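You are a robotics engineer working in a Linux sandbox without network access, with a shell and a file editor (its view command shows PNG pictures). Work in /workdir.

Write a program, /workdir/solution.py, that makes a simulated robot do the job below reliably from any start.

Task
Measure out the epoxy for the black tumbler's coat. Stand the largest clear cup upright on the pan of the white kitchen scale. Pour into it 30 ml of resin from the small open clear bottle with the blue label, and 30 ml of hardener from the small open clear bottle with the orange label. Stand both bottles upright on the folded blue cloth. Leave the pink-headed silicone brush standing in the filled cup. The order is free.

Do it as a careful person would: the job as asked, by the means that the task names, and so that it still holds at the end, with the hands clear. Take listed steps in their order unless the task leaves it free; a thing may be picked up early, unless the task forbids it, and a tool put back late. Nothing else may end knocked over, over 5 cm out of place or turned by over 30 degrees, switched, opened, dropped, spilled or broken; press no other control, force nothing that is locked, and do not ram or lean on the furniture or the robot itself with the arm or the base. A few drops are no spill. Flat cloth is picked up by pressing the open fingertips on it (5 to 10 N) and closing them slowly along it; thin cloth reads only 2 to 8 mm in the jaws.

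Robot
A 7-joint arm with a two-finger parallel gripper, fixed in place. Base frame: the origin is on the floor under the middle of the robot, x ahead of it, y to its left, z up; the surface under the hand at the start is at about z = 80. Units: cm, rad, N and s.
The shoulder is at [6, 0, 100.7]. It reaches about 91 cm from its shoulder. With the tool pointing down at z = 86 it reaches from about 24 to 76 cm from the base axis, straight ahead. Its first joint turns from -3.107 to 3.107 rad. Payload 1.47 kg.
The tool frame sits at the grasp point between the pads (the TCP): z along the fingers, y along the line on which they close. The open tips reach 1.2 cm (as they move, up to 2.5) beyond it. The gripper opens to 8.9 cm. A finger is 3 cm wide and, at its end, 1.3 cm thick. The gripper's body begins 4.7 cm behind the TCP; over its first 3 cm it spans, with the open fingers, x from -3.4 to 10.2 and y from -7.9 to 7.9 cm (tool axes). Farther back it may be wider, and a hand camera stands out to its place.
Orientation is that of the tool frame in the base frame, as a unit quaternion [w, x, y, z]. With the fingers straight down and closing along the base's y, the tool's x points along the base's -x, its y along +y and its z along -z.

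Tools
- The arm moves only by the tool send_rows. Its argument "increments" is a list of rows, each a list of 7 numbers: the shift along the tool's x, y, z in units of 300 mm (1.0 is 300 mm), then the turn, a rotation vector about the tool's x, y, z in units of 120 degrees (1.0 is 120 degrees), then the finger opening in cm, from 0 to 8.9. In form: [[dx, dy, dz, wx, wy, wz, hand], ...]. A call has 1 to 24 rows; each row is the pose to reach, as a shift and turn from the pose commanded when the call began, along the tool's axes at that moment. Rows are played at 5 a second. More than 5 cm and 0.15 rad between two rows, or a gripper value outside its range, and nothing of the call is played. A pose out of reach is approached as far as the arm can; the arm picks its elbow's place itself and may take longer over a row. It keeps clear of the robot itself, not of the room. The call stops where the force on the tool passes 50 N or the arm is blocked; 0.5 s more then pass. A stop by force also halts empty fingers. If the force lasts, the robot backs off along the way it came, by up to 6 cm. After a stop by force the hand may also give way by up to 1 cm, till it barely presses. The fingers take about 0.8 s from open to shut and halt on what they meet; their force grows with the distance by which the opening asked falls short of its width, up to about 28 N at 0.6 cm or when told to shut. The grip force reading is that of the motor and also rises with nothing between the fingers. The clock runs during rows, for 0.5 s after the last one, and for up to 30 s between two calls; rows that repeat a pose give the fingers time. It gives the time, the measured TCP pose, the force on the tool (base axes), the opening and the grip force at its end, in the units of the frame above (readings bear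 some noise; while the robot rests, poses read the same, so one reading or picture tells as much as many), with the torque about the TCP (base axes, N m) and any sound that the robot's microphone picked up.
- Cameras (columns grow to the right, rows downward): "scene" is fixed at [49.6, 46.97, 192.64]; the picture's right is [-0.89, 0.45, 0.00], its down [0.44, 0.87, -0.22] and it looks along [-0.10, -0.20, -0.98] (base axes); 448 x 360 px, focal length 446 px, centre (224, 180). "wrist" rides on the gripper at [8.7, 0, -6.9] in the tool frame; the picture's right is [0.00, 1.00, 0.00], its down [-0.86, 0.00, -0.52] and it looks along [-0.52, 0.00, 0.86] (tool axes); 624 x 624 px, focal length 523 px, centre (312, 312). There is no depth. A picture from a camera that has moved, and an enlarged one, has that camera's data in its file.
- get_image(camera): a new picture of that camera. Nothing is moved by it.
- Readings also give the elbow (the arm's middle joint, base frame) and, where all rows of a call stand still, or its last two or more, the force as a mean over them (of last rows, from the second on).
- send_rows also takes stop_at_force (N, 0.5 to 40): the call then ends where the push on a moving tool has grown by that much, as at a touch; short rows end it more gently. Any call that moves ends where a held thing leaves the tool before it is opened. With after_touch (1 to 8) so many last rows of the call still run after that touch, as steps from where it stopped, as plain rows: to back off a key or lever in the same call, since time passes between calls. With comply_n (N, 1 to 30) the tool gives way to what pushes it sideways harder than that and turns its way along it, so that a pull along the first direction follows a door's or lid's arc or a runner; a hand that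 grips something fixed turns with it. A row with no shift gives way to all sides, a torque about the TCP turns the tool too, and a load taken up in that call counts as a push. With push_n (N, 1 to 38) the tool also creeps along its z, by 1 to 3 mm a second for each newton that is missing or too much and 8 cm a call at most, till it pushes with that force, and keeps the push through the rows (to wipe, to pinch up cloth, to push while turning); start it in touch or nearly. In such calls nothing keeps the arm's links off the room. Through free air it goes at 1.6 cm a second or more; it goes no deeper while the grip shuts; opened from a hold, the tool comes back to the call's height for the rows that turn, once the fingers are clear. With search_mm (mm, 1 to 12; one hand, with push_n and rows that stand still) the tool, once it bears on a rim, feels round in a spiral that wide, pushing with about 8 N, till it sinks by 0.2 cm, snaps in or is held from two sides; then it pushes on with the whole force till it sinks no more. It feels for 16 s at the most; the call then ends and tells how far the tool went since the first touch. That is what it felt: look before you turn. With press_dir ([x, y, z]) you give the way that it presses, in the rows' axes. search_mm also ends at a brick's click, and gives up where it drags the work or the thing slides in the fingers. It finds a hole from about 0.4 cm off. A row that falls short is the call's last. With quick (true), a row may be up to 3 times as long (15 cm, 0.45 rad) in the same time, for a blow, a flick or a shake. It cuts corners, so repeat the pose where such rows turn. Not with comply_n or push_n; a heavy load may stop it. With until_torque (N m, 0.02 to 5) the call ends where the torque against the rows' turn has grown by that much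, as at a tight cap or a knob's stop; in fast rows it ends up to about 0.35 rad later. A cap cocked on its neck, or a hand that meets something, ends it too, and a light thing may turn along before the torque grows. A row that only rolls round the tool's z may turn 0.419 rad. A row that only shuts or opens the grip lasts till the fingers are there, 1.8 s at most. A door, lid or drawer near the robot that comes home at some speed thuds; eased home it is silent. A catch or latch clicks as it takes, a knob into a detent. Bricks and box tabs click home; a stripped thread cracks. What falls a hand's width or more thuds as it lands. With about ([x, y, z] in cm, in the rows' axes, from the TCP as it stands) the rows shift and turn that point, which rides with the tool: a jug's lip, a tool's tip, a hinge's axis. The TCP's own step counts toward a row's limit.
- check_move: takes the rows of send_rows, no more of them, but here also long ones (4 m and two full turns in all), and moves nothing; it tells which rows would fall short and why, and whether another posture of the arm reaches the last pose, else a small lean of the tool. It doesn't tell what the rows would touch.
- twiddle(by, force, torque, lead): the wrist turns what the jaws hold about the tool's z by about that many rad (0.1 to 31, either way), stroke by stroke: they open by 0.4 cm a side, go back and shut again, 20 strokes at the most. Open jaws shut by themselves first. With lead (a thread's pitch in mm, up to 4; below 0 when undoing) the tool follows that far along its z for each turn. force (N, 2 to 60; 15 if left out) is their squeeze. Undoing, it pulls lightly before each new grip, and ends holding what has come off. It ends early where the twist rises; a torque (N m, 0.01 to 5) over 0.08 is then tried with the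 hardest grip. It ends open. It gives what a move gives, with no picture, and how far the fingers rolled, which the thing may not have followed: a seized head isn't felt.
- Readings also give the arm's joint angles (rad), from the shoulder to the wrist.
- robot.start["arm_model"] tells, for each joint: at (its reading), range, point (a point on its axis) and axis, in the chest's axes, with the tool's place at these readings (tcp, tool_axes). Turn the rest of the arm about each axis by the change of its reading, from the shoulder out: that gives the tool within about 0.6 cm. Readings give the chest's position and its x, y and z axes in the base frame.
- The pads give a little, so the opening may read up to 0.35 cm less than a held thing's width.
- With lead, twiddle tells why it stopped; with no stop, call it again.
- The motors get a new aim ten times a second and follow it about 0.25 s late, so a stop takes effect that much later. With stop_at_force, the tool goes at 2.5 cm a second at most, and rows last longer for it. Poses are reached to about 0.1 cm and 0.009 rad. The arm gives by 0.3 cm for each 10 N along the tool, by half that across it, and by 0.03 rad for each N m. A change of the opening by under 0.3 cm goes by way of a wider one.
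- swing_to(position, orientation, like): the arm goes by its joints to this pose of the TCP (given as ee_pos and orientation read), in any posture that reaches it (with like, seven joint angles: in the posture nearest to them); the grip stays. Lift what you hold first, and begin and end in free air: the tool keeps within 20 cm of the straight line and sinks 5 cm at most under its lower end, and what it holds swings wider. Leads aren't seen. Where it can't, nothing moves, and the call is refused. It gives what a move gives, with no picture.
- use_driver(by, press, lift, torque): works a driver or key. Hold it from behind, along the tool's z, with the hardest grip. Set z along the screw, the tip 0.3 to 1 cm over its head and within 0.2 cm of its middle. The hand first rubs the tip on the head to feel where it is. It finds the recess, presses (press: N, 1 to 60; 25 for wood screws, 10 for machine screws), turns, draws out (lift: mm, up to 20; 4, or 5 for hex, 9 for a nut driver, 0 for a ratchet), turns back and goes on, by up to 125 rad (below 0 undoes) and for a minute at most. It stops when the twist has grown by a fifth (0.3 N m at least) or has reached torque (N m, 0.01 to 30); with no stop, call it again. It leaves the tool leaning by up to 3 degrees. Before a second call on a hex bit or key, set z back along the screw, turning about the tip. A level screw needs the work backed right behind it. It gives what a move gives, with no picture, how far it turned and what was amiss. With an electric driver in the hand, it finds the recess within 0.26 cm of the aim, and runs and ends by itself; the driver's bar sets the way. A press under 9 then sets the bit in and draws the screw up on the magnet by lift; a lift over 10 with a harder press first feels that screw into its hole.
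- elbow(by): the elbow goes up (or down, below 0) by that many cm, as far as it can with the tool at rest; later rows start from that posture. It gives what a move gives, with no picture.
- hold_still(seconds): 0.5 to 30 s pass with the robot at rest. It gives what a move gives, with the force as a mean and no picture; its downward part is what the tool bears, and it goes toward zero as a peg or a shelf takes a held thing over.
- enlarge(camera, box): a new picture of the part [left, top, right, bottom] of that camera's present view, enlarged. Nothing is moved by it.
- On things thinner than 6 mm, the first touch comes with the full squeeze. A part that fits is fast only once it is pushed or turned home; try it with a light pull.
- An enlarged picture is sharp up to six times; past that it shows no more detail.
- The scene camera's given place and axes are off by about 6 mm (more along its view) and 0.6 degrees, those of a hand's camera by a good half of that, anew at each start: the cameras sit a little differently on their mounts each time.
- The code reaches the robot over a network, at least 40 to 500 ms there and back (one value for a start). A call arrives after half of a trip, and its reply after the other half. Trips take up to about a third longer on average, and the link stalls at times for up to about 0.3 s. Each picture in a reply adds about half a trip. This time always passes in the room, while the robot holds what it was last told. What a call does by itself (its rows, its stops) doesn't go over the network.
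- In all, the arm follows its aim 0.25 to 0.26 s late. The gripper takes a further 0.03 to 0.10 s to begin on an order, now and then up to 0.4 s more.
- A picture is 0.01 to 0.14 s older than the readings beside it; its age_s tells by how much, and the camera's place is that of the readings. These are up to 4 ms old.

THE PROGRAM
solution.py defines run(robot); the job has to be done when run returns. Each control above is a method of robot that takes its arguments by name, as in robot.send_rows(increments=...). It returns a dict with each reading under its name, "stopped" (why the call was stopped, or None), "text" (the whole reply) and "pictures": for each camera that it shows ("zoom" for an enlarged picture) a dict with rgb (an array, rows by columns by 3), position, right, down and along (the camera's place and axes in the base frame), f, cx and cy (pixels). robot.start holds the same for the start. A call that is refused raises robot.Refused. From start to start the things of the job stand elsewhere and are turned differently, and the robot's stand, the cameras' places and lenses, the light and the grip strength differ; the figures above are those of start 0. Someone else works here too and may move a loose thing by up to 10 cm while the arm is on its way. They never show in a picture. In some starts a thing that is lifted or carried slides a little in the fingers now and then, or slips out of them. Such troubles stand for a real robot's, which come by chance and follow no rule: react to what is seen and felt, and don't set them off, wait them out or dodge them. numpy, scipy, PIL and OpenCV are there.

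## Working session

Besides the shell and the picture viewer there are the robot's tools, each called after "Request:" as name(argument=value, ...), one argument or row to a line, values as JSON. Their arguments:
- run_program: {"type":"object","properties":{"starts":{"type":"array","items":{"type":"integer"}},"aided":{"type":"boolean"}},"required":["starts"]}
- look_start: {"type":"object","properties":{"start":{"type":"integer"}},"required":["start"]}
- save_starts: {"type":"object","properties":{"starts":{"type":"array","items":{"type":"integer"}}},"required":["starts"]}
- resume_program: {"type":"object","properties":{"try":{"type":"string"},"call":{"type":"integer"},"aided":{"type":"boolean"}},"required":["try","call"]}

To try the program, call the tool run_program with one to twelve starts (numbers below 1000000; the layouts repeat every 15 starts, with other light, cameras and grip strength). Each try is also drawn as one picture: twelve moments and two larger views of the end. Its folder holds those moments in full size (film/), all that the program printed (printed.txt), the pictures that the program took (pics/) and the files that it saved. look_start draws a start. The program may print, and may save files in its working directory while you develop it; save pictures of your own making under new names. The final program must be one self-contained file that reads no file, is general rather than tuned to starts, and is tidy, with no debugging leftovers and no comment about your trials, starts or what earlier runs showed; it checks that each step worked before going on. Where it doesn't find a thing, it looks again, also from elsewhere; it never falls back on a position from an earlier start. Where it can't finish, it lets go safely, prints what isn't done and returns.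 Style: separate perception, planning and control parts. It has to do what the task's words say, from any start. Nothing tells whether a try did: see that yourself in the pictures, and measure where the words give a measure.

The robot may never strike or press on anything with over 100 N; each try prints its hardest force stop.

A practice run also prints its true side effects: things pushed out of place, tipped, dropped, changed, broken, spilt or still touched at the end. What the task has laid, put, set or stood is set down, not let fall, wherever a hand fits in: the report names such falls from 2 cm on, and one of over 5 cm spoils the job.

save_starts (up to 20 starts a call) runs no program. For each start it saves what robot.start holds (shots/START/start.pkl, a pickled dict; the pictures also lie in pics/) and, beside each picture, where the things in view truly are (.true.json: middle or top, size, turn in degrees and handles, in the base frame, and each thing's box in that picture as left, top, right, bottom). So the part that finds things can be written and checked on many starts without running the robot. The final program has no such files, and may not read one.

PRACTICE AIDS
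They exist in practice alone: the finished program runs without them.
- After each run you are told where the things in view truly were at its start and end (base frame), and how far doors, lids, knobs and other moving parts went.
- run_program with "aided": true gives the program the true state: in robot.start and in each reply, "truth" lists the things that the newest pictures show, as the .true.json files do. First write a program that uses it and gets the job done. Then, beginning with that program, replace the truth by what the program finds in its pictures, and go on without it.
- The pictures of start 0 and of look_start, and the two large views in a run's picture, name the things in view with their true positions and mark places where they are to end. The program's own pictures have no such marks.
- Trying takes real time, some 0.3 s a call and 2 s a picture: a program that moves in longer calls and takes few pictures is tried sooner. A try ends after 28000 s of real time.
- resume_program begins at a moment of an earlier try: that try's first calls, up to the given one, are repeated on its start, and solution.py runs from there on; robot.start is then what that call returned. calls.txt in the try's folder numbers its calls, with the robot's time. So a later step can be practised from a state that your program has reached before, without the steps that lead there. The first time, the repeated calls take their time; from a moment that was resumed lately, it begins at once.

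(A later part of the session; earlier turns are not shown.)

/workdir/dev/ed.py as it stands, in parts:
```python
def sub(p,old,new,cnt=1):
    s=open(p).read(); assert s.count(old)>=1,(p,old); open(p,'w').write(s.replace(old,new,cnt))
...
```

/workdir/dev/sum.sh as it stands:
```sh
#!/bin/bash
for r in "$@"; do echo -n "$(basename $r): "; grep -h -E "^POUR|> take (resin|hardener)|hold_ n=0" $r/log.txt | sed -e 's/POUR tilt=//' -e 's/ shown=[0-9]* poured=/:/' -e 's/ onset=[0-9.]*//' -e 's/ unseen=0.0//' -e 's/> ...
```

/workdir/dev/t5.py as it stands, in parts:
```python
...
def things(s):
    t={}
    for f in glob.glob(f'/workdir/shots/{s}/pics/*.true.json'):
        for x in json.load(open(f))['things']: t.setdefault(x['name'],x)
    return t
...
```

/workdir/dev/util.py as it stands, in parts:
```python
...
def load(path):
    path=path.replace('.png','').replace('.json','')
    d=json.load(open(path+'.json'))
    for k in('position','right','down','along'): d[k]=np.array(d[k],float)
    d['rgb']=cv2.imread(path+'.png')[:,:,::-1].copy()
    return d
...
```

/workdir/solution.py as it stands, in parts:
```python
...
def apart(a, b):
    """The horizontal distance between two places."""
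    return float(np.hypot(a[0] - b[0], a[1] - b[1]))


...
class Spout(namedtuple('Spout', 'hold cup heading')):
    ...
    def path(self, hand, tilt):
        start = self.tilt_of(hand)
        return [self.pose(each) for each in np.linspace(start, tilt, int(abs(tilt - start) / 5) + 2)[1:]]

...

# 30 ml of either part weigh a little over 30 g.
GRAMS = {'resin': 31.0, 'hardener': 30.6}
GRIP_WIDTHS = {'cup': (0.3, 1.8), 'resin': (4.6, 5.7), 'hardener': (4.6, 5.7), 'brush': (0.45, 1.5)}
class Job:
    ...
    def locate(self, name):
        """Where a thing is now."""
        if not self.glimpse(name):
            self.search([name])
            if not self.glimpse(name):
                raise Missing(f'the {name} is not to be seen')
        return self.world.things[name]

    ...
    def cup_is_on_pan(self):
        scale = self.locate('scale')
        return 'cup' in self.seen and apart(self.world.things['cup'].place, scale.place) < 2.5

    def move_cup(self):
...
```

```bash
cd /workdir; sed -n 231,430p dev/src/5_job.py; cat dev/build.py; bash dev/sum.sh runs/021_* | cut -c1-200 | head -60
```

```text
        hand = self.arm.pose
        seen = held_bottle(self.view, LABELS[name], hand)
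        ring = seen.point if seen else (self.world.things[name].place + RING_HEIGHT * UP - hand.p) @ hand.R * [1, 0, 1]
        self.lift()
        return Hold(ring, hand_pitch(hand))

    def choose_spout(self, hold):
        for heading in pour_headings(self.world.things['scale'], swerve_of(self.arm.pose))[:12]:
            spout = Spout(hold, self.world.things['cup'].place, heading)
            if self.arm.reaches([aloft(spout.pose(0)), *map(spout.pose, (0, 30, 65, 105))]):
                return spout
        raise Setback('the arm cannot pour there')

    def come_to_cup(self, hold):
        """Bring the upright bottle beside the cup, and check both once more."""
        for _ in range(4):
            spout = self.choose_spout(hold)
            self.arm.move(aloft(self.arm.pose), aloft(spout.pose(0)), spout.pose(0))
            self.check_grip()
            if not self.look('cup') or self.world.things['cup'].place[2] != PAN_Z:
                raise Setback('the cup is not on the scale')
            if not held_bottle(self.view, LABELS[self.held], self.viewed_from):
                self.doubt(self.held, spout.cup)
            hold, cup = self.bottle_hold(hold), self.world.things['cup'].place
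            if apart(cup, spout.cup) < 1.5:
                return Spout(hold, cup, spout.heading)
        raise Setback('the cup keeps moving')

    def read_tilted(self, spout, before):
        """Read the scale while the bottle rests just short of pouring, or else from farther back."""
        rest = spout.tilt_of(self.arm.pose)
        for tilt in (rest, rest - 5, 58, 48, 38, 25):
            if tilt < rest:
                self.arm.follow(spout.path(self.arm.pose, tilt))
            self.snap()
            shown = read_display(self.view, self.world.things['scale'])
            if shown is not None and before - 3 <= shown <= before + 60:
                return shown
        raise Setback('the scale cannot be read')

    def read_settled(self, spout, before):
        """Read the scale until it shows the same twice running."""
        readings = [self.read_tilted(spout, before)]
        while len(readings) < 2 or readings[-1] != readings[-2] and len(readings) < 5:
            self.arm.wait(1.5)
            readings.append(self.read_tilted(spout, before))
        return readings[-1]

    def pour(self, dose, hold):
        """Pour in short tilts, reading the scale after each, until the dose is in the cup."""
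        spout = self.come_to_cup(hold)
        try:
            self.arm.follow(spout.path(self.arm.pose, 66))
            self.snap()
            for _ in range(20):
                spout = spout._replace(hold=self.bottle_hold(spout.hold))
                tilt = dose.next_tilt()
                if dose.done or tilt > 115:
                    break
                if abs(tilt - spout.REST - spout.tilt_of(self.arm.pose)) > 3.5:
                    self.arm.follow(spout.path(self.arm.pose, tilt - spout.REST))
                self.arm.follow(spout.pulse(tilt))
                self.check_grip()
                dose.learn(tilt, self.read_settled(spout, dose.tare + dose.poured))
        finally:
            self.arm.follow(spout.path(self.arm.pose, 0))
        return spout.hold

    def stand_on_cloth(self, hold):
        name, side, cloth = self.held, swerve_of(self.arm.pose), self.world.things['cloth']
        taken = [other.place for key, other in self.world.things.items()
                 if key in LABELS and key != name and self.world.lies_on('cloth', other.place, -2)]
        self.snap()
        hold = self.bottle_hold(hold)
        self.arm.rise()
        landing = self.choose(bottle_landings(hold, cloth, side, taken), name)
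        self.arm.move(aloft(landing.pose))
        overview = View(self.arm.picture('scene'), self.world.scene_mount)
        if not all(could_be_part(part, cloth) for part in find_cloths(overview, cloth.place, 22)):
            self.doubt('cloth', cloth.place)
        self.world.things[name] = Sighting(landing.pose.p + landing.pose.R @ bottle_point(hold, 0), 0.0, 0.0)
        self.set_down(landing)

    def use_bottle(self, name):
        """Pour what is still missing from a bottle and stand it on the cloth."""
        dose = self.doses[name]
        self.locate('cloth')
        if not dose.done:
            if not self.cup_is_on_pan():
                self.move_cup()
                if not self.cup_is_on_pan():
                    raise Setback('the cup is not on the scale')
            shown = self.weigh()
            if shown is None:
                raise Setback('the scale cannot be read')
            if dose.tare is None:
                dose.tare = shown
            dose.poured = shown - dose.tare
        hold = self.take_bottle(name)
        if not dose.done:
            hold = self.pour(dose, hold)
        self.stand_on_cloth(hold)

    # ---- the brush

    def brush_is_in_cup(self):
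        if self.weight_without_brush is None:
            return False
        cup = self.locate('cup')
        if shows_pink(self.view, cup.place + 2 * UP, LARGE_CUP.floor):
            return True
        self.locate('scale')
        return (self.weigh() or 0) > self.weight_without_brush + 3

    def brush_hold(self, hold, pinch):
        """The brush's tip and slant in the hand, after any slip that the last picture shows."""
        head = held_head(self.view, self.arm.pose)
        if head is None:
            raise Setback('the brush has turned in the fingers')
        if self.bias is None:
            self.bias = head - (hold.point - HEAD_LENGTH * hand_turn(0, hold.pitch)[0])
        head = head - self.bias
        along = (head - pinch) / np.linalg.norm(head - pinch)
        return Hold(head + HEAD_LENGTH * along, float(np.arctan2(along[0], along[2])))

    def move_brush(self):
        self.locate('scale')
        self.weight_without_brush = self.weigh() or np.inf
        approach = self.reach_for('brush', lambda brush: [brush_grasp(brush)])
        tip = self.world.things['brush'].place + BRUSH_AXIS * UP
        self.arm.settle(shifted(approach.pose, 1.2 * UP), step=1.5)
        self.arm.lower_to_touch(approach.pose.p[2])
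        self.take('brush', approach)
        hand = self.arm.pose
        hold = Hold((tip - hand.p) @ hand.R * [1, 0, 1], BRUSH_PITCH)
        pinch = hold.point - BRUSH_GRIP * hand_turn(0, BRUSH_PITCH)[0]
        self.bias = None
        self.snap()
        self.brush_hold(hold, pinch)
        self.lift()
        cup = self.world.things['cup']
        self.arm.move(view_pose(cup.place - 3 * level(bearing(cup.place)), CRUISE_Z))
        self.arm.raise_elbow()
        cup = cup.place + self.drift('cup', cup)
        hold = self.brush_hold(hold, pinch)
        heading = next((heading for heading in bearing(cup) + deg([-70, 70, -90, 90, -50, 50, -110, 110])
                        if self.arm.reaches(brush_route(hold, cup, heading))), None)
        if heading is None:
            raise Setback('the arm finds no way with the brush')
        self.arm.settle(brush_route(hold, cup, heading)[0])
        self.snap()
        *way, landing = brush_route(self.brush_hold(hold, pinch), cup, heading)
        self.arm.move(*way, step=1.5)
        self.arm.lower_to_touch(landing.p[2] + 0.5, 2.0)
        self.let_go(Approach(landing, -4 * landing.R[:, 2], 2.8, 0.0))

    # ---- the whole

    def steps(self):
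        """What is to be done, how to tell that it is, and how to do it."""
        yield 'find the things', lambda: self.prepared, self.prepare
        yield 'stand the cup on the scale', self.cup_is_on_pan, self.move_cup
        for name, dose in self.doses.items():
            yield (f'pour the {name} and stand its bottle on the cloth',
                   lambda name=name, dose=dose: dose.done and self.bottle_is_on_cloth(name),
                   partial(self.use_bottle, name))
        yield 'stand the brush in the cup', self.brush_is_in_cup, self.move_brush

    def achieve(self, is_done, do=None, tries=6):
        """Repeat a step until it is seen to be done; tells if it is."""
        while tries >= 0:
            try:
                self.make_safe()
                if is_done():
                    return True
                if tries:
                    do()
            except (Setback, ValueError, self.arm.robot.Refused) as setback:
                print(f'Setback: {setback}')
                if isinstance(setback, Missing):
                    tries = min(tries, 2)
            tries -= 1
        return False

    def work(self):
        """Do the job and look it over; gives what is not done. Without the first two steps, no other makes sense."""
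        steps = list(self.steps())
        for number, (_, is_done, do) in enumerate(steps):
            if not self.achieve(is_done, do) and number < 2:
                return [aim for aim, _, _ in steps[number:]]
        return [aim for aim, is_done, _ in steps if not self.achieve(is_done, tries=0)]


def run(robot):
    job = Job(robot)
    undone = job.work()
    print('Poured: ' + ', '.join(f'{dose.poured} g of {name}' for name, dose in job.doses.items()))
    print('Not done: ' + '; '.join(undone) if undone else 'Done.')
import sys,glob
s=''.join(open(f).read() for f in sorted(glob.glob('/workdir/dev/src/[0-9]_*.py')))
for extra in sys.argv[1:]: s+='\n\n'+open(f'/workdir/dev/{extra}.py').read()
open('/workdir/solution.py','w').write(s)
compile(s,'solution.py','exec'); print(len(s.splitlines()),'lines')
021_start40: r 89.0:4 93.3:18 93.3:26 91.9:29 91.6:31 h 89.0:8 92.0:20 91.4:26 90.5:29 90.0:31 
     brush: 80 80 93 53 30 30 p72 p59 p60  searches 1 doubts 0 reads 10
021_start47: r WAIT 88.0:1 unseen=6.0 WAIT 89.0:3 unseen=11.0 91.6:8 92.9:15 94.8:23 94.3:28 93.8:31 h 89.0:8 92.0:19 91.9:27 90.0:29 90.0:31 
     brush: 90 90 103 53 28 28 p72 p70 p72  searches 1 doubts 0 reads 14
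021_start48: r 89.0:5 WAIT 89.7:7 unseen=5.0 90.8:12 93.1:18 93.9:24 93.7:29 92.6:31 h 89.0:7 92.3:19 92.1:26 90.8:29 90.3:30 
     brush: 90 90 102 51 29 29 p72 p70 p71  searches 1 doubts 0 reads 13
021_start49: r 89.0:4 93.3:17 93.7:27 91.5:29 WAIT 91.6:31 h 89.0:7 92.3:19 92.1:27 90.2:29 90.1:30 
     brush: 90 90 103 51 28 28 p72 p71 p72  searches 1 doubts 0 reads 11
021_start50: r 89.0:5 93.0:16 94.0:27 WAIT 91.5:29 91.7:31 h 89.0:8 92.0:19 91.9:27 90.0:29 90.0:30 
     brush: 90 90 103 50 28 27 p72 p72 p72  searches 1 doubts 0 reads 11
021_start52: r 89.0:4 93.3:17 93.7:26 92.0:30 WAIT 90.7:30 unseen=1.0 WAIT 90.9:30 unseen=1.0 91.4:31 h 89.0:8 92.0:20 91.4:27 89.8:29 89.8:30 
     brush: 90 90 102 51 29 30 33 p72 p70 p70  searches 1 doubts 1 reads 14
021_start55: r 89.0:4 93.3:18 93.3:26 91.9:29 91.6:33 h 89.0:8 92.0:20 91.4:27 89.8:28 90.9:30 
     brush: 90 90 103 51 29 29 p72 p71 p71  searches 1 doubts 0 reads 10
021_start56: r 89.0:5 93.0:17 93.6:25 WAIT 91.4:25 unseen=3.9 WAIT 90.9:25 unseen=6.0 WAIT 91.2:25 unseen=6.0 WAIT 92.0:25 unseen=6.0 WAIT 88.8:25 unseen=6.0 WAIT 89.5:25 unseen=6.0 WAIT 90.2:25 unsee
     brush: 90 90 103 51 28 28 p72 p71 p72  searches 1 doubts 0 reads 37
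```

```bash
cd /workdir; bash dev/sum.sh runs/021_start56; cat dev/log.py; grep -n -i -E "learn|hold|read|Setback" runs/021_start56/log.txt | cut -c1-200 | head -120
```

```text
021_start56: r 89.0:5 93.0:17 93.6:25 WAIT 91.4:25 unseen=3.9 WAIT 90.9:25 unseen=6.0 WAIT 91.2:25 unseen=6.0 WAIT 92.0:25 unseen=6.0 WAIT 88.8:25 unseen=6.0 WAIT 89.5:25 unseen=6.0 WAIT 90.2:25 unseen=6.0 WAIT 90.9:25 unseen=6.0 91.7:26 WAIT 92.5:27 unseen=2.2 92.0:28 WAI
     brush: 90 90 103 51 28 28 p72 p71 p72  searches 1 doubts 0 reads 37
# ---- dev logging (never in the final file)
import time as _time, json as _json, traceback as _tb
np.set_printoptions(precision=2,suppress=True,linewidth=200)
_LOG=open('log.txt','w'); _TN={'cup':'large mixing cup','resin':'fast resin bottle','hardener':'fast hardener bottle','cloth':'folded cleaning cloth','scale':'kitchen scale pan','brush':'silicone brush'}
_truth={}; _n=[0]
def L(*a): print(*a,file=_LOG,flush=True)
class _Robot:
    def __init__(s,r): s._r=r; s.start=r.start; s.Refused=r.Refused
    def __getattr__(s,k):
        f=getattr(s._r,k)
        def g(**kw):
            _n[0]+=1
            try: r=f(**kw)
            except s.Refused as e: L(f'  #{_n[0]} {k} REFUSED',e); raise
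            t=r.get('truth')
            if t:
                if isinstance(t,dict): t=t.get('things',t)
                for x in t:
                    o=_truth.get(x['name']); c=lambda y: np.array(y.get('centre',y.get('top')),float)
                    if o and x['name'] in (*_TN.values(),'kitchen scale') and np.linalg.norm(c(o)-c(x))>0.6: L('    TRUE',x['name'],c(o),'->',c(x),x.get('yaw'),x.get('tilt'))
                    _truth[x['name']]=x
            if k in('send_rows','swing_to','hold_still','elbow'):
                L(f"  #{_n[0]} {k[:5]} n={len(kw.get('increments',[]))} t={r['time_s']} p={r['ee_pos']} o={r['opening']} F={r['wrist_force']} q={np.array(r['joint angles'])}",r['stopped'] or '',r.get('sound') or '')
            elif k=='check_move' and r.get('would fall short'): L(f'  #{_n[0]} check',str(r.get('would fall short'))[:200])
            elif k=='get_image': L(f'  #{_n[0]} image',kw['camera'])
            return r
        return g
_hb=held_bottle
def held_bottle(v,c,h):
    r=_hb(v,c,h); L('    ring',r and (r.point,round(np.degrees(r.pitch),1))); return r
def _wrap(cls,name,show=True):
    f=getattr(cls,name)
    def g(self,*a,**k):
        L('>',name,*[x for x in a if isinstance(x,(str,int,float))])
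        r=f(self,*a,**k)
        if show and r is not None: L('<',name,r if not isinstance(r,Approach) else (r.pose.p,round(np.degrees(swerve_of(r.pose))),round(r.cost,2)))
        return r
    setattr(cls,name,g)
for _m in 'calibrate weigh choose take lift set_down make_safe cup_is_on_pan move_cup bottle_is_on_cloth take_bottle come_to_cup read_tilted stand_on_cloth brush_is_in_cup brush_hold move_brush search drift doubt'.split():
    if hasattr(Job,_m): _wrap(Job,_m)
_upd=World.update
def _update(self,view,names):
    t0=_time.process_time(); seen=_upd(self,view,names); o=[]
    for n in seen:
        s=self.things[n]; x=_truth.get(_TN[n]); e=''
        if x:
            c=np.array(x.get('centre',x.get('top')),float)
            if n=='brush': c=c+7.75*level(deg(x['yaw']+90))
            e=f' err={apart(c,s.place):.2f}'
        o.append(f'{n} {s.place} s={s.score:.2f}{e}')
    L('    saw',' | '.join(o),'' if len(names)>2 else f'(of {names})',f'{_time.process_time()-t0:.1f}s'); return seen
World.update=_update
_fm=fit_mount
def fit_mount(looks):
    m=_fm(looks); L('MOUNT',len(looks),m is not None and (m[:3],np.degrees(m[3:]))); return m
_learn=Dose.learn
def _l(self,tilt,shown):
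    _learn(self,tilt,shown); L(f'POUR tilt={tilt:.1f} shown={shown} poured={self.poured} onset={self.onset:.1f} unseen={self.unseen:.1f}')
Dose.learn=_l
_run=run
def run(robot):
    try: _run(_Robot(robot))
    except Exception: L(_tb.format_exc()); print(_tb.format_exc()[-700:])
154:< take_bottle Hold(point=array([ 4.11,  0.  , -2.4 ]), pitch=0.5197597769054108)
162:< come_to_cup Spout(hold=Hold(point=array([ 4.11,  0.  , -2.4 ]), pitch=0.5197597769054108), cup=array([46.57, 39.63, 81.8 ]), heading=np.float64(0.28439244236915795))
170:> read_tilted 14
172:< read_tilted 19
179:> read_tilted 19
181:< read_tilted 31
185:> read_tilted 31
190:< read_tilted 39
195:> read_tilted 39
197:< read_tilted 39
198:  #100 hold_ n=0 t=189.0 p=[39.83, 37.58, 93.18] o=5.09 F=[-0.2, 0.3, -1.5] q=[0.63 0.36 0.17 1.65 0.09 1.4  0.49]  
199:> read_tilted 39
201:< read_tilted 39
205:> read_tilted 39
207:< read_tilted 39
208:  #104 hold_ n=0 t=199.9 p=[39.69, 37.67, 93.21] o=5.09 F=[0.1, -0.5, -1.5] q=[0.63 0.37 0.17 1.64 0.08 1.4  0.49]  
209:> read_tilted 39
211:< read_tilted 39
215:> read_tilted 39
217:< read_tilted 39
218:  #108 hold_ n=0 t=210.8 p=[39.71, 37.61, 93.19] o=5.09 F=[-0.1, -0.7, -1.2] q=[0.63 0.36 0.18 1.66 0.09 1.39 0.49]  
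219:> read_tilted 39
221:< read_tilted 39
225:> read_tilted 39
227:< read_tilted 39
228:  #112 hold_ n=0 t=221.6 p=[39.7, 37.65, 93.19] o=5.09 F=[-0.2, 0.0, -1.1] q=[0.66 0.37 0.13 1.63 0.11 1.42 0.47]  
229:> read_tilted 39
231:< read_tilted 39
235:> read_tilted 39
237:< read_tilted 39
238:  #116 hold_ n=0 t=232.4 p=[39.97, 37.71, 93.42] o=5.09 F=[0.3, 0.0, -0.6] q=[0.66 0.38 0.13 1.62 0.1  1.42 0.48]  
239:> read_tilted 39
241:< read_tilted 39
245:> read_tilted 39
247:< read_tilted 39
248:  #120 hold_ n=0 t=243.4 p=[39.87, 37.63, 93.45] o=5.09 F=[0.0, 0.8, -1.1] q=[0.66 0.38 0.13 1.62 0.1  1.43 0.48]  
249:> read_tilted 39
251:< read_tilted 39
255:> read_tilted 39
257:< read_tilted 39
258:  #124 hold_ n=0 t=254.4 p=[39.84, 37.67, 93.51] o=5.09 F=[-0.7, 0.4, -1.6] q=[0.66 0.39 0.14 1.6  0.1  1.45 0.48]  
259:> read_tilted 39
261:< read_tilted 39
265:> read_tilted 39
267:< read_tilted 39
268:  #128 hold_ n=0 t=265.3 p=[39.86, 37.71, 93.44] o=5.09 F=[-0.5, -0.7, -0.7] q=[0.65 0.4  0.14 1.59 0.11 1.46 0.47]  
269:> read_tilted 39
271:< read_tilted 39
275:> read_tilted 39
277:< read_tilted 40
281:> read_tilted 40
283:< read_tilted 40
284:  #134 hold_ n=0 t=282.6 p=[39.83, 37.69, 93.62] o=5.09 F=[-0.2, -0.3, -1.3] q=[0.64 0.42 0.14 1.55 0.12 1.5  0.47]  
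285:> read_tilted 40
287:< read_tilted 41
291:> read_tilted 41
293:< read_tilted 42
297:> read_tilted 42
299:< read_tilted 43
300:  #140 hold_ n=0 t=299.9 p=[39.76, 37.69, 93.59] o=5.09 F=[0.6, 1.0, -1.4] q=[0.64 0.42 0.15 1.56 0.12 1.5  0.47]  
301:> read_tilted 43
303:< read_tilted 43
307:> read_tilted 43
309:< read_tilted 44
313:> read_tilted 44
315:< read_tilted 44
316:  #146 hold_ n=0 t=317.2 p=[39.98, 37.71, 93.63] o=5.09 F=[-1.3, 0.1, -0.8] q=[0.64 0.41 0.15 1.56 0.11 1.48 0.47]  
317:> read_tilted 44
319:< read_tilted 44
323:> read_tilted 44
325:< read_tilted 44
326:  #150 hold_ n=0 t=328.1 p=[39.74, 37.6, 93.56] o=5.09 F=[0.7, -0.8, -1.4] q=[0.64 0.41 0.15 1.58 0.11 1.48 0.48]  
327:> read_tilted 44
329:< read_tilted 44
333:> read_tilted 44
335:< read_tilted 44
336:  #154 hold_ n=0 t=339.2 p=[39.89, 37.65, 93.48] o=5.09 F=[0.2, -0.7, -1.2] q=[0.63 0.43 0.16 1.55 0.11 1.5  0.48]  
337:> read_tilted 44
339:< read_tilted 45
417:< take_bottle Hold(point=array([ 4.2 ,  0.  , -2.41]), pitch=0.5253536423031477)
425:< come_to_cup Spout(hold=Hold(point=array([ 4.2 ,  0.  , -2.41]), pitch=0.5253536423031477), cup=array([46.58, 39.62, 81.8 ]), heading=np.float64(1.2586420046253721))
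433:> read_tilted 45
435:< read_tilted 53
439:> read_tilted 53
441:< read_tilted 65
445:> read_tilted 65
447:< read_tilted 71
451:> read_tilted 71
453:< read_tilted 74
457:> read_tilted 74
459:< read_tilted 76
527:> brush_hold
528:< brush_hold Hold(point=array([10.13,  0.  ,  5.69]), pitch=1.2566370614359172)
540:> brush_hold
541:< brush_hold Hold(point=array([10.13,  0.11,  5.89]), pitch=1.2408850519603487)
545:> brush_hold
546:< brush_hold Hold(point=array([10.21,  0.18,  5.78]), pitch=1.2515702460626283)
```

```bash
cd /workdir; grep -n -E "ring|POUR" runs/021_start56/log.txt | cut -c1-200 | head -80
```

```text
148:    ring (array([ 4.11,  0.  , -2.4 ]), np.float64(28.9))
160:    ring (array([ 4.11,  0.  , -2.43]), np.float64(27.8))
161:    ring (array([ 4.11,  0.  , -2.43]), np.float64(27.8))
166:    ring (array([ 4.19,  0.  , -2.44]), np.float64(28.2))
173:POUR tilt=89.0 shown=19 poured=5 onset=85.0 unseen=0.0
174:    ring (array([ 4.14,  0.  , -2.41]), np.float64(28.3))
182:POUR tilt=93.0 shown=31 poured=17 onset=85.0 unseen=0.0
183:    ring (array([ 4.15,  0.  , -2.42]), np.float64(28.7))
191:POUR tilt=93.6 shown=39 poured=25 onset=85.4 unseen=0.0
192:    ring (array([ 4.32,  0.  , -2.56]), np.float64(25.0))
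202:POUR tilt=91.4 shown=39 poured=25 onset=84.4 unseen=3.9
203:    ring None
212:POUR tilt=90.9 shown=39 poured=25 onset=85.3 unseen=6.0
213:    ring None
222:POUR tilt=91.2 shown=39 poured=25 onset=86.0 unseen=6.0
223:    ring (array([ 4.17,  0.  , -2.43]), np.float64(28.2))
232:POUR tilt=92.0 shown=39 poured=25 onset=86.7 unseen=6.0
233:    ring (array([ 4.16,  0.  , -2.44]), np.float64(27.9))
242:POUR tilt=88.8 shown=39 poured=25 onset=83.6 unseen=6.0
243:    ring (array([ 4.07,  0.  , -2.34]), np.float64(30.5))
252:POUR tilt=89.5 shown=39 poured=25 onset=84.3 unseen=6.0
253:    ring (array([ 4.07,  0.  , -2.34]), np.float64(31.5))
262:POUR tilt=90.2 shown=39 poured=25 onset=85.0 unseen=6.0
263:    ring (array([ 4.17,  0.  , -2.44]), np.float64(27.6))
272:POUR tilt=90.9 shown=39 poured=25 onset=85.7 unseen=6.0
273:    ring (array([ 4.16,  0.  , -2.43]), np.float64(27.7))
278:POUR tilt=91.7 shown=40 poured=26 onset=85.7 unseen=0.0
279:    ring (array([ 4.16,  0.  , -2.42]), np.float64(27.8))
288:POUR tilt=92.5 shown=41 poured=27 onset=85.7 unseen=2.2
289:    ring (array([ 4.18,  0.  , -2.45]), np.float64(26.7))
294:POUR tilt=92.0 shown=42 poured=28 onset=85.7 unseen=0.0
295:    ring (array([ 4.16,  0.  , -2.43]), np.float64(27.7))
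304:POUR tilt=92.7 shown=43 poured=29 onset=85.7 unseen=2.0
305:    ring (array([ 4.18,  0.  , -2.44]), np.float64(26.7))
310:POUR tilt=91.7 shown=44 poured=30 onset=85.7 unseen=0.0
311:    ring (array([ 4.16,  0.  , -2.44]), np.float64(27.3))
320:POUR tilt=91.5 shown=44 poured=30 onset=85.7 unseen=1.0
321:    ring (array([ 4.14,  0.  , -2.43]), np.float64(27.4))
330:POUR tilt=91.7 shown=44 poured=30 onset=86.4 unseen=1.0
331:    ring (array([ 4.17,  0.  , -2.4 ]), np.float64(27.6))
340:POUR tilt=92.4 shown=45 poured=31 onset=86.4 unseen=0.0
341:    ring (array([ 4.17,  0.  , -2.43]), np.float64(27.1))
346:    ring (array([ 4.19,  0.  , -2.43]), np.float64(27.8))
411:    ring (array([ 4.2 ,  0.  , -2.41]), np.float64(28.9))
423:    ring (array([ 4.14,  0.  , -2.42]), np.float64(29.9))
424:    ring (array([ 4.14,  0.  , -2.42]), np.float64(29.9))
429:    ring (array([ 4.2 ,  0.  , -2.28]), np.float64(29.4))
436:POUR tilt=89.0 shown=53 poured=8 onset=83.5 unseen=0.0
437:    ring (array([ 4.18,  0.  , -2.37]), np.float64(30.2))
442:POUR tilt=92.0 shown=65 poured=20 onset=83.5 unseen=0.0
443:    ring (array([ 4.18,  0.  , -2.35]), np.float64(29.0))
448:POUR tilt=91.4 shown=71 poured=26 onset=83.8 unseen=0.0
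449:    ring (array([ 4.19,  0.  , -2.35]), np.float64(29.2))
454:POUR tilt=90.5 shown=74 poured=29 onset=83.8 unseen=0.0
455:    ring (array([ 4.18,  0.  , -2.36]), np.float64(29.3))
460:POUR tilt=90.0 shown=76 poured=31 onset=83.6 unseen=0.0
461:    ring (array([ 4.17,  0.  , -2.33]), np.float64(28.3))
466:    ring (array([ 4.21,  0.  , -2.4 ]), np.float64(29.3))
```

```bash
cd /workdir; cat dev/ed.py; python3 - <<'E'
import sys; sys.path.insert(0,'dev')
from ed import *
sub(J,"""        scale = self.locate('scale')
        return 'cup' in self.seen and apart(self.world.things['cup'].place, scale.place) < 2.5
""","""        pan = self.locate('scale').place
        cup = self.world.things.get('cup')
        if cup and apart(cup.place, pan) < 2.5 and 'cup' not in self.seen:
            cup = self.locate('cup')
        return cup is not None and apart(cup.place, pan) < 2.5
""")
sub(J,"except (Setback, ValueError, self.arm.robot.Refused) as setback:","except (Setback, self.arm.robot.Refused, ValueError, LookupError, cv2.error) as setback:")
sub(J,"""# 30 ml of either part weigh a little over 30 g.
GRAMS = {'resin': 31.0, 'hardener': 30.6}""","""# The weight of 30 ml of each part; resin is the denser one.
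GRAMS = {'resin': 31.0, 'hardener': 30.0}""")
E
python3 dev/build.py; awk 'length>120{print FILENAME": "FNR": "length}' solution.py; python3 -m pyflakes solution.py 2>&1 | head; python3 - <<'E'
import re,ast,collections
s=open('/workdir/solution.py').read()
names=set()
for n in ast.walk(ast.parse(s)):
    if isinstance(n,(ast.FunctionDef,ast.ClassDef)): names.add(n.name)
    if isinstance(n,ast.Name) and isinstance(n.ctx,ast.Store): names.add(n.id)
    if isinstance(n,ast.Attribute) and isinstance(n.ctx,ast.Store): names.add(n.attr)
print([n for n in names if len(re.findall(r'\b'+n+r'\b',s))<2])
E
python3 - <<'E'
import json,glob
for f in sorted(glob.glob('/workdir/shots/*/pics/*scene.true.json'))[:30]:
    t=json.load(open(f)); t=t.get('things',t) if isinstance(t,dict) else t
    print(f.split('/')[3],[(x['name'][:10],x.get('centre',x.get('top'))[2]) for x in t if x['name'] in('kitchen scale pan','silicone brush','fast resin bottle')], [x.get('size') for x in t if x['name']=='kitchen scale pan'])
E
```

```text
def sub(p,old,new,cnt=1):
    s=open(p).read(); assert s.count(old)>=1,(p,old); open(p,'w').write(s.replace(old,new,cnt))
def between(p,a,b,new):
    s=open(p).read(); i=s.index(a); j=s.index(b,i) if b else len(s); open(p,'w').write(s[:i]+new+s[j:])
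H,P,R,PL,C,J=[f'/workdir/dev/src/{n}.py' for n in '0_head 1_perception 2_reading 3_planning 4_control 5_job'.split()]
1353 lines
python3.13: No module named pyflakes
['run']
0 [('kitchen sc', 81.8), ('fast resin', 86.9), ('silicone b', 80.5)] [[14.6, 14.0]]
1 [('kitchen sc', 81.8), ('fast resin', 86.9), ('silicone b', 80.5)] [[14.6, 14.0]]
10 [('kitchen sc', 81.8), ('fast resin', 86.9), ('silicone b', 80.5)] [[14.6, 14.0]]
11 [('kitchen sc', 81.8), ('fast resin', 86.9), ('silicone b', 80.5)] [[14.6, 14.0]]
12 [('kitchen sc', 81.8), ('fast resin', 86.9), ('silicone b', 80.5)] [[14.6, 14.0]]
13 [('kitchen sc', 81.8), ('fast resin', 86.9), ('silicone b', 80.5)] [[14.6, 14.0]]
14 [('kitchen sc', 81.8), ('fast resin', 86.9), ('silicone b', 80.5)] [[14.6, 14.0]]
2 [('kitchen sc', 81.8), ('fast resin', 86.9), ('silicone b', 80.5)] [[14.6, 14.0]]
3 [('kitchen sc', 81.8), ('fast resin', 86.9), ('silicone b', 80.5)] [[14.6, 14.0]]
4 [('kitchen sc', 81.8), ('fast resin', 86.9), ('silicone b', 80.5)] [[14.6, 14.0]]
5 [('kitchen sc', 81.8), ('fast resin', 86.9), ('silicone b', 80.5)] [[14.6, 14.0]]
6 [('kitchen sc', 81.8), ('fast resin', 86.9), ('silicone b', 80.5)] [[14.6, 14.0]]
7 [('kitchen sc', 81.8), ('fast resin', 86.9), ('silicone b', 80.5)] [[14.6, 14.0]]
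8 [('kitchen sc', 81.8), ('fast resin', 86.9), ('silicone b', 80.5)] [[14.6, 14.0]]
9 [('kitchen sc', 81.8), ('fast resin', 86.9), ('silicone b', 80.5)] [[14.6, 14.0]]
```

```bash
cd /workdir; python3 dev/build.py log
```

```text
1418 lines
```

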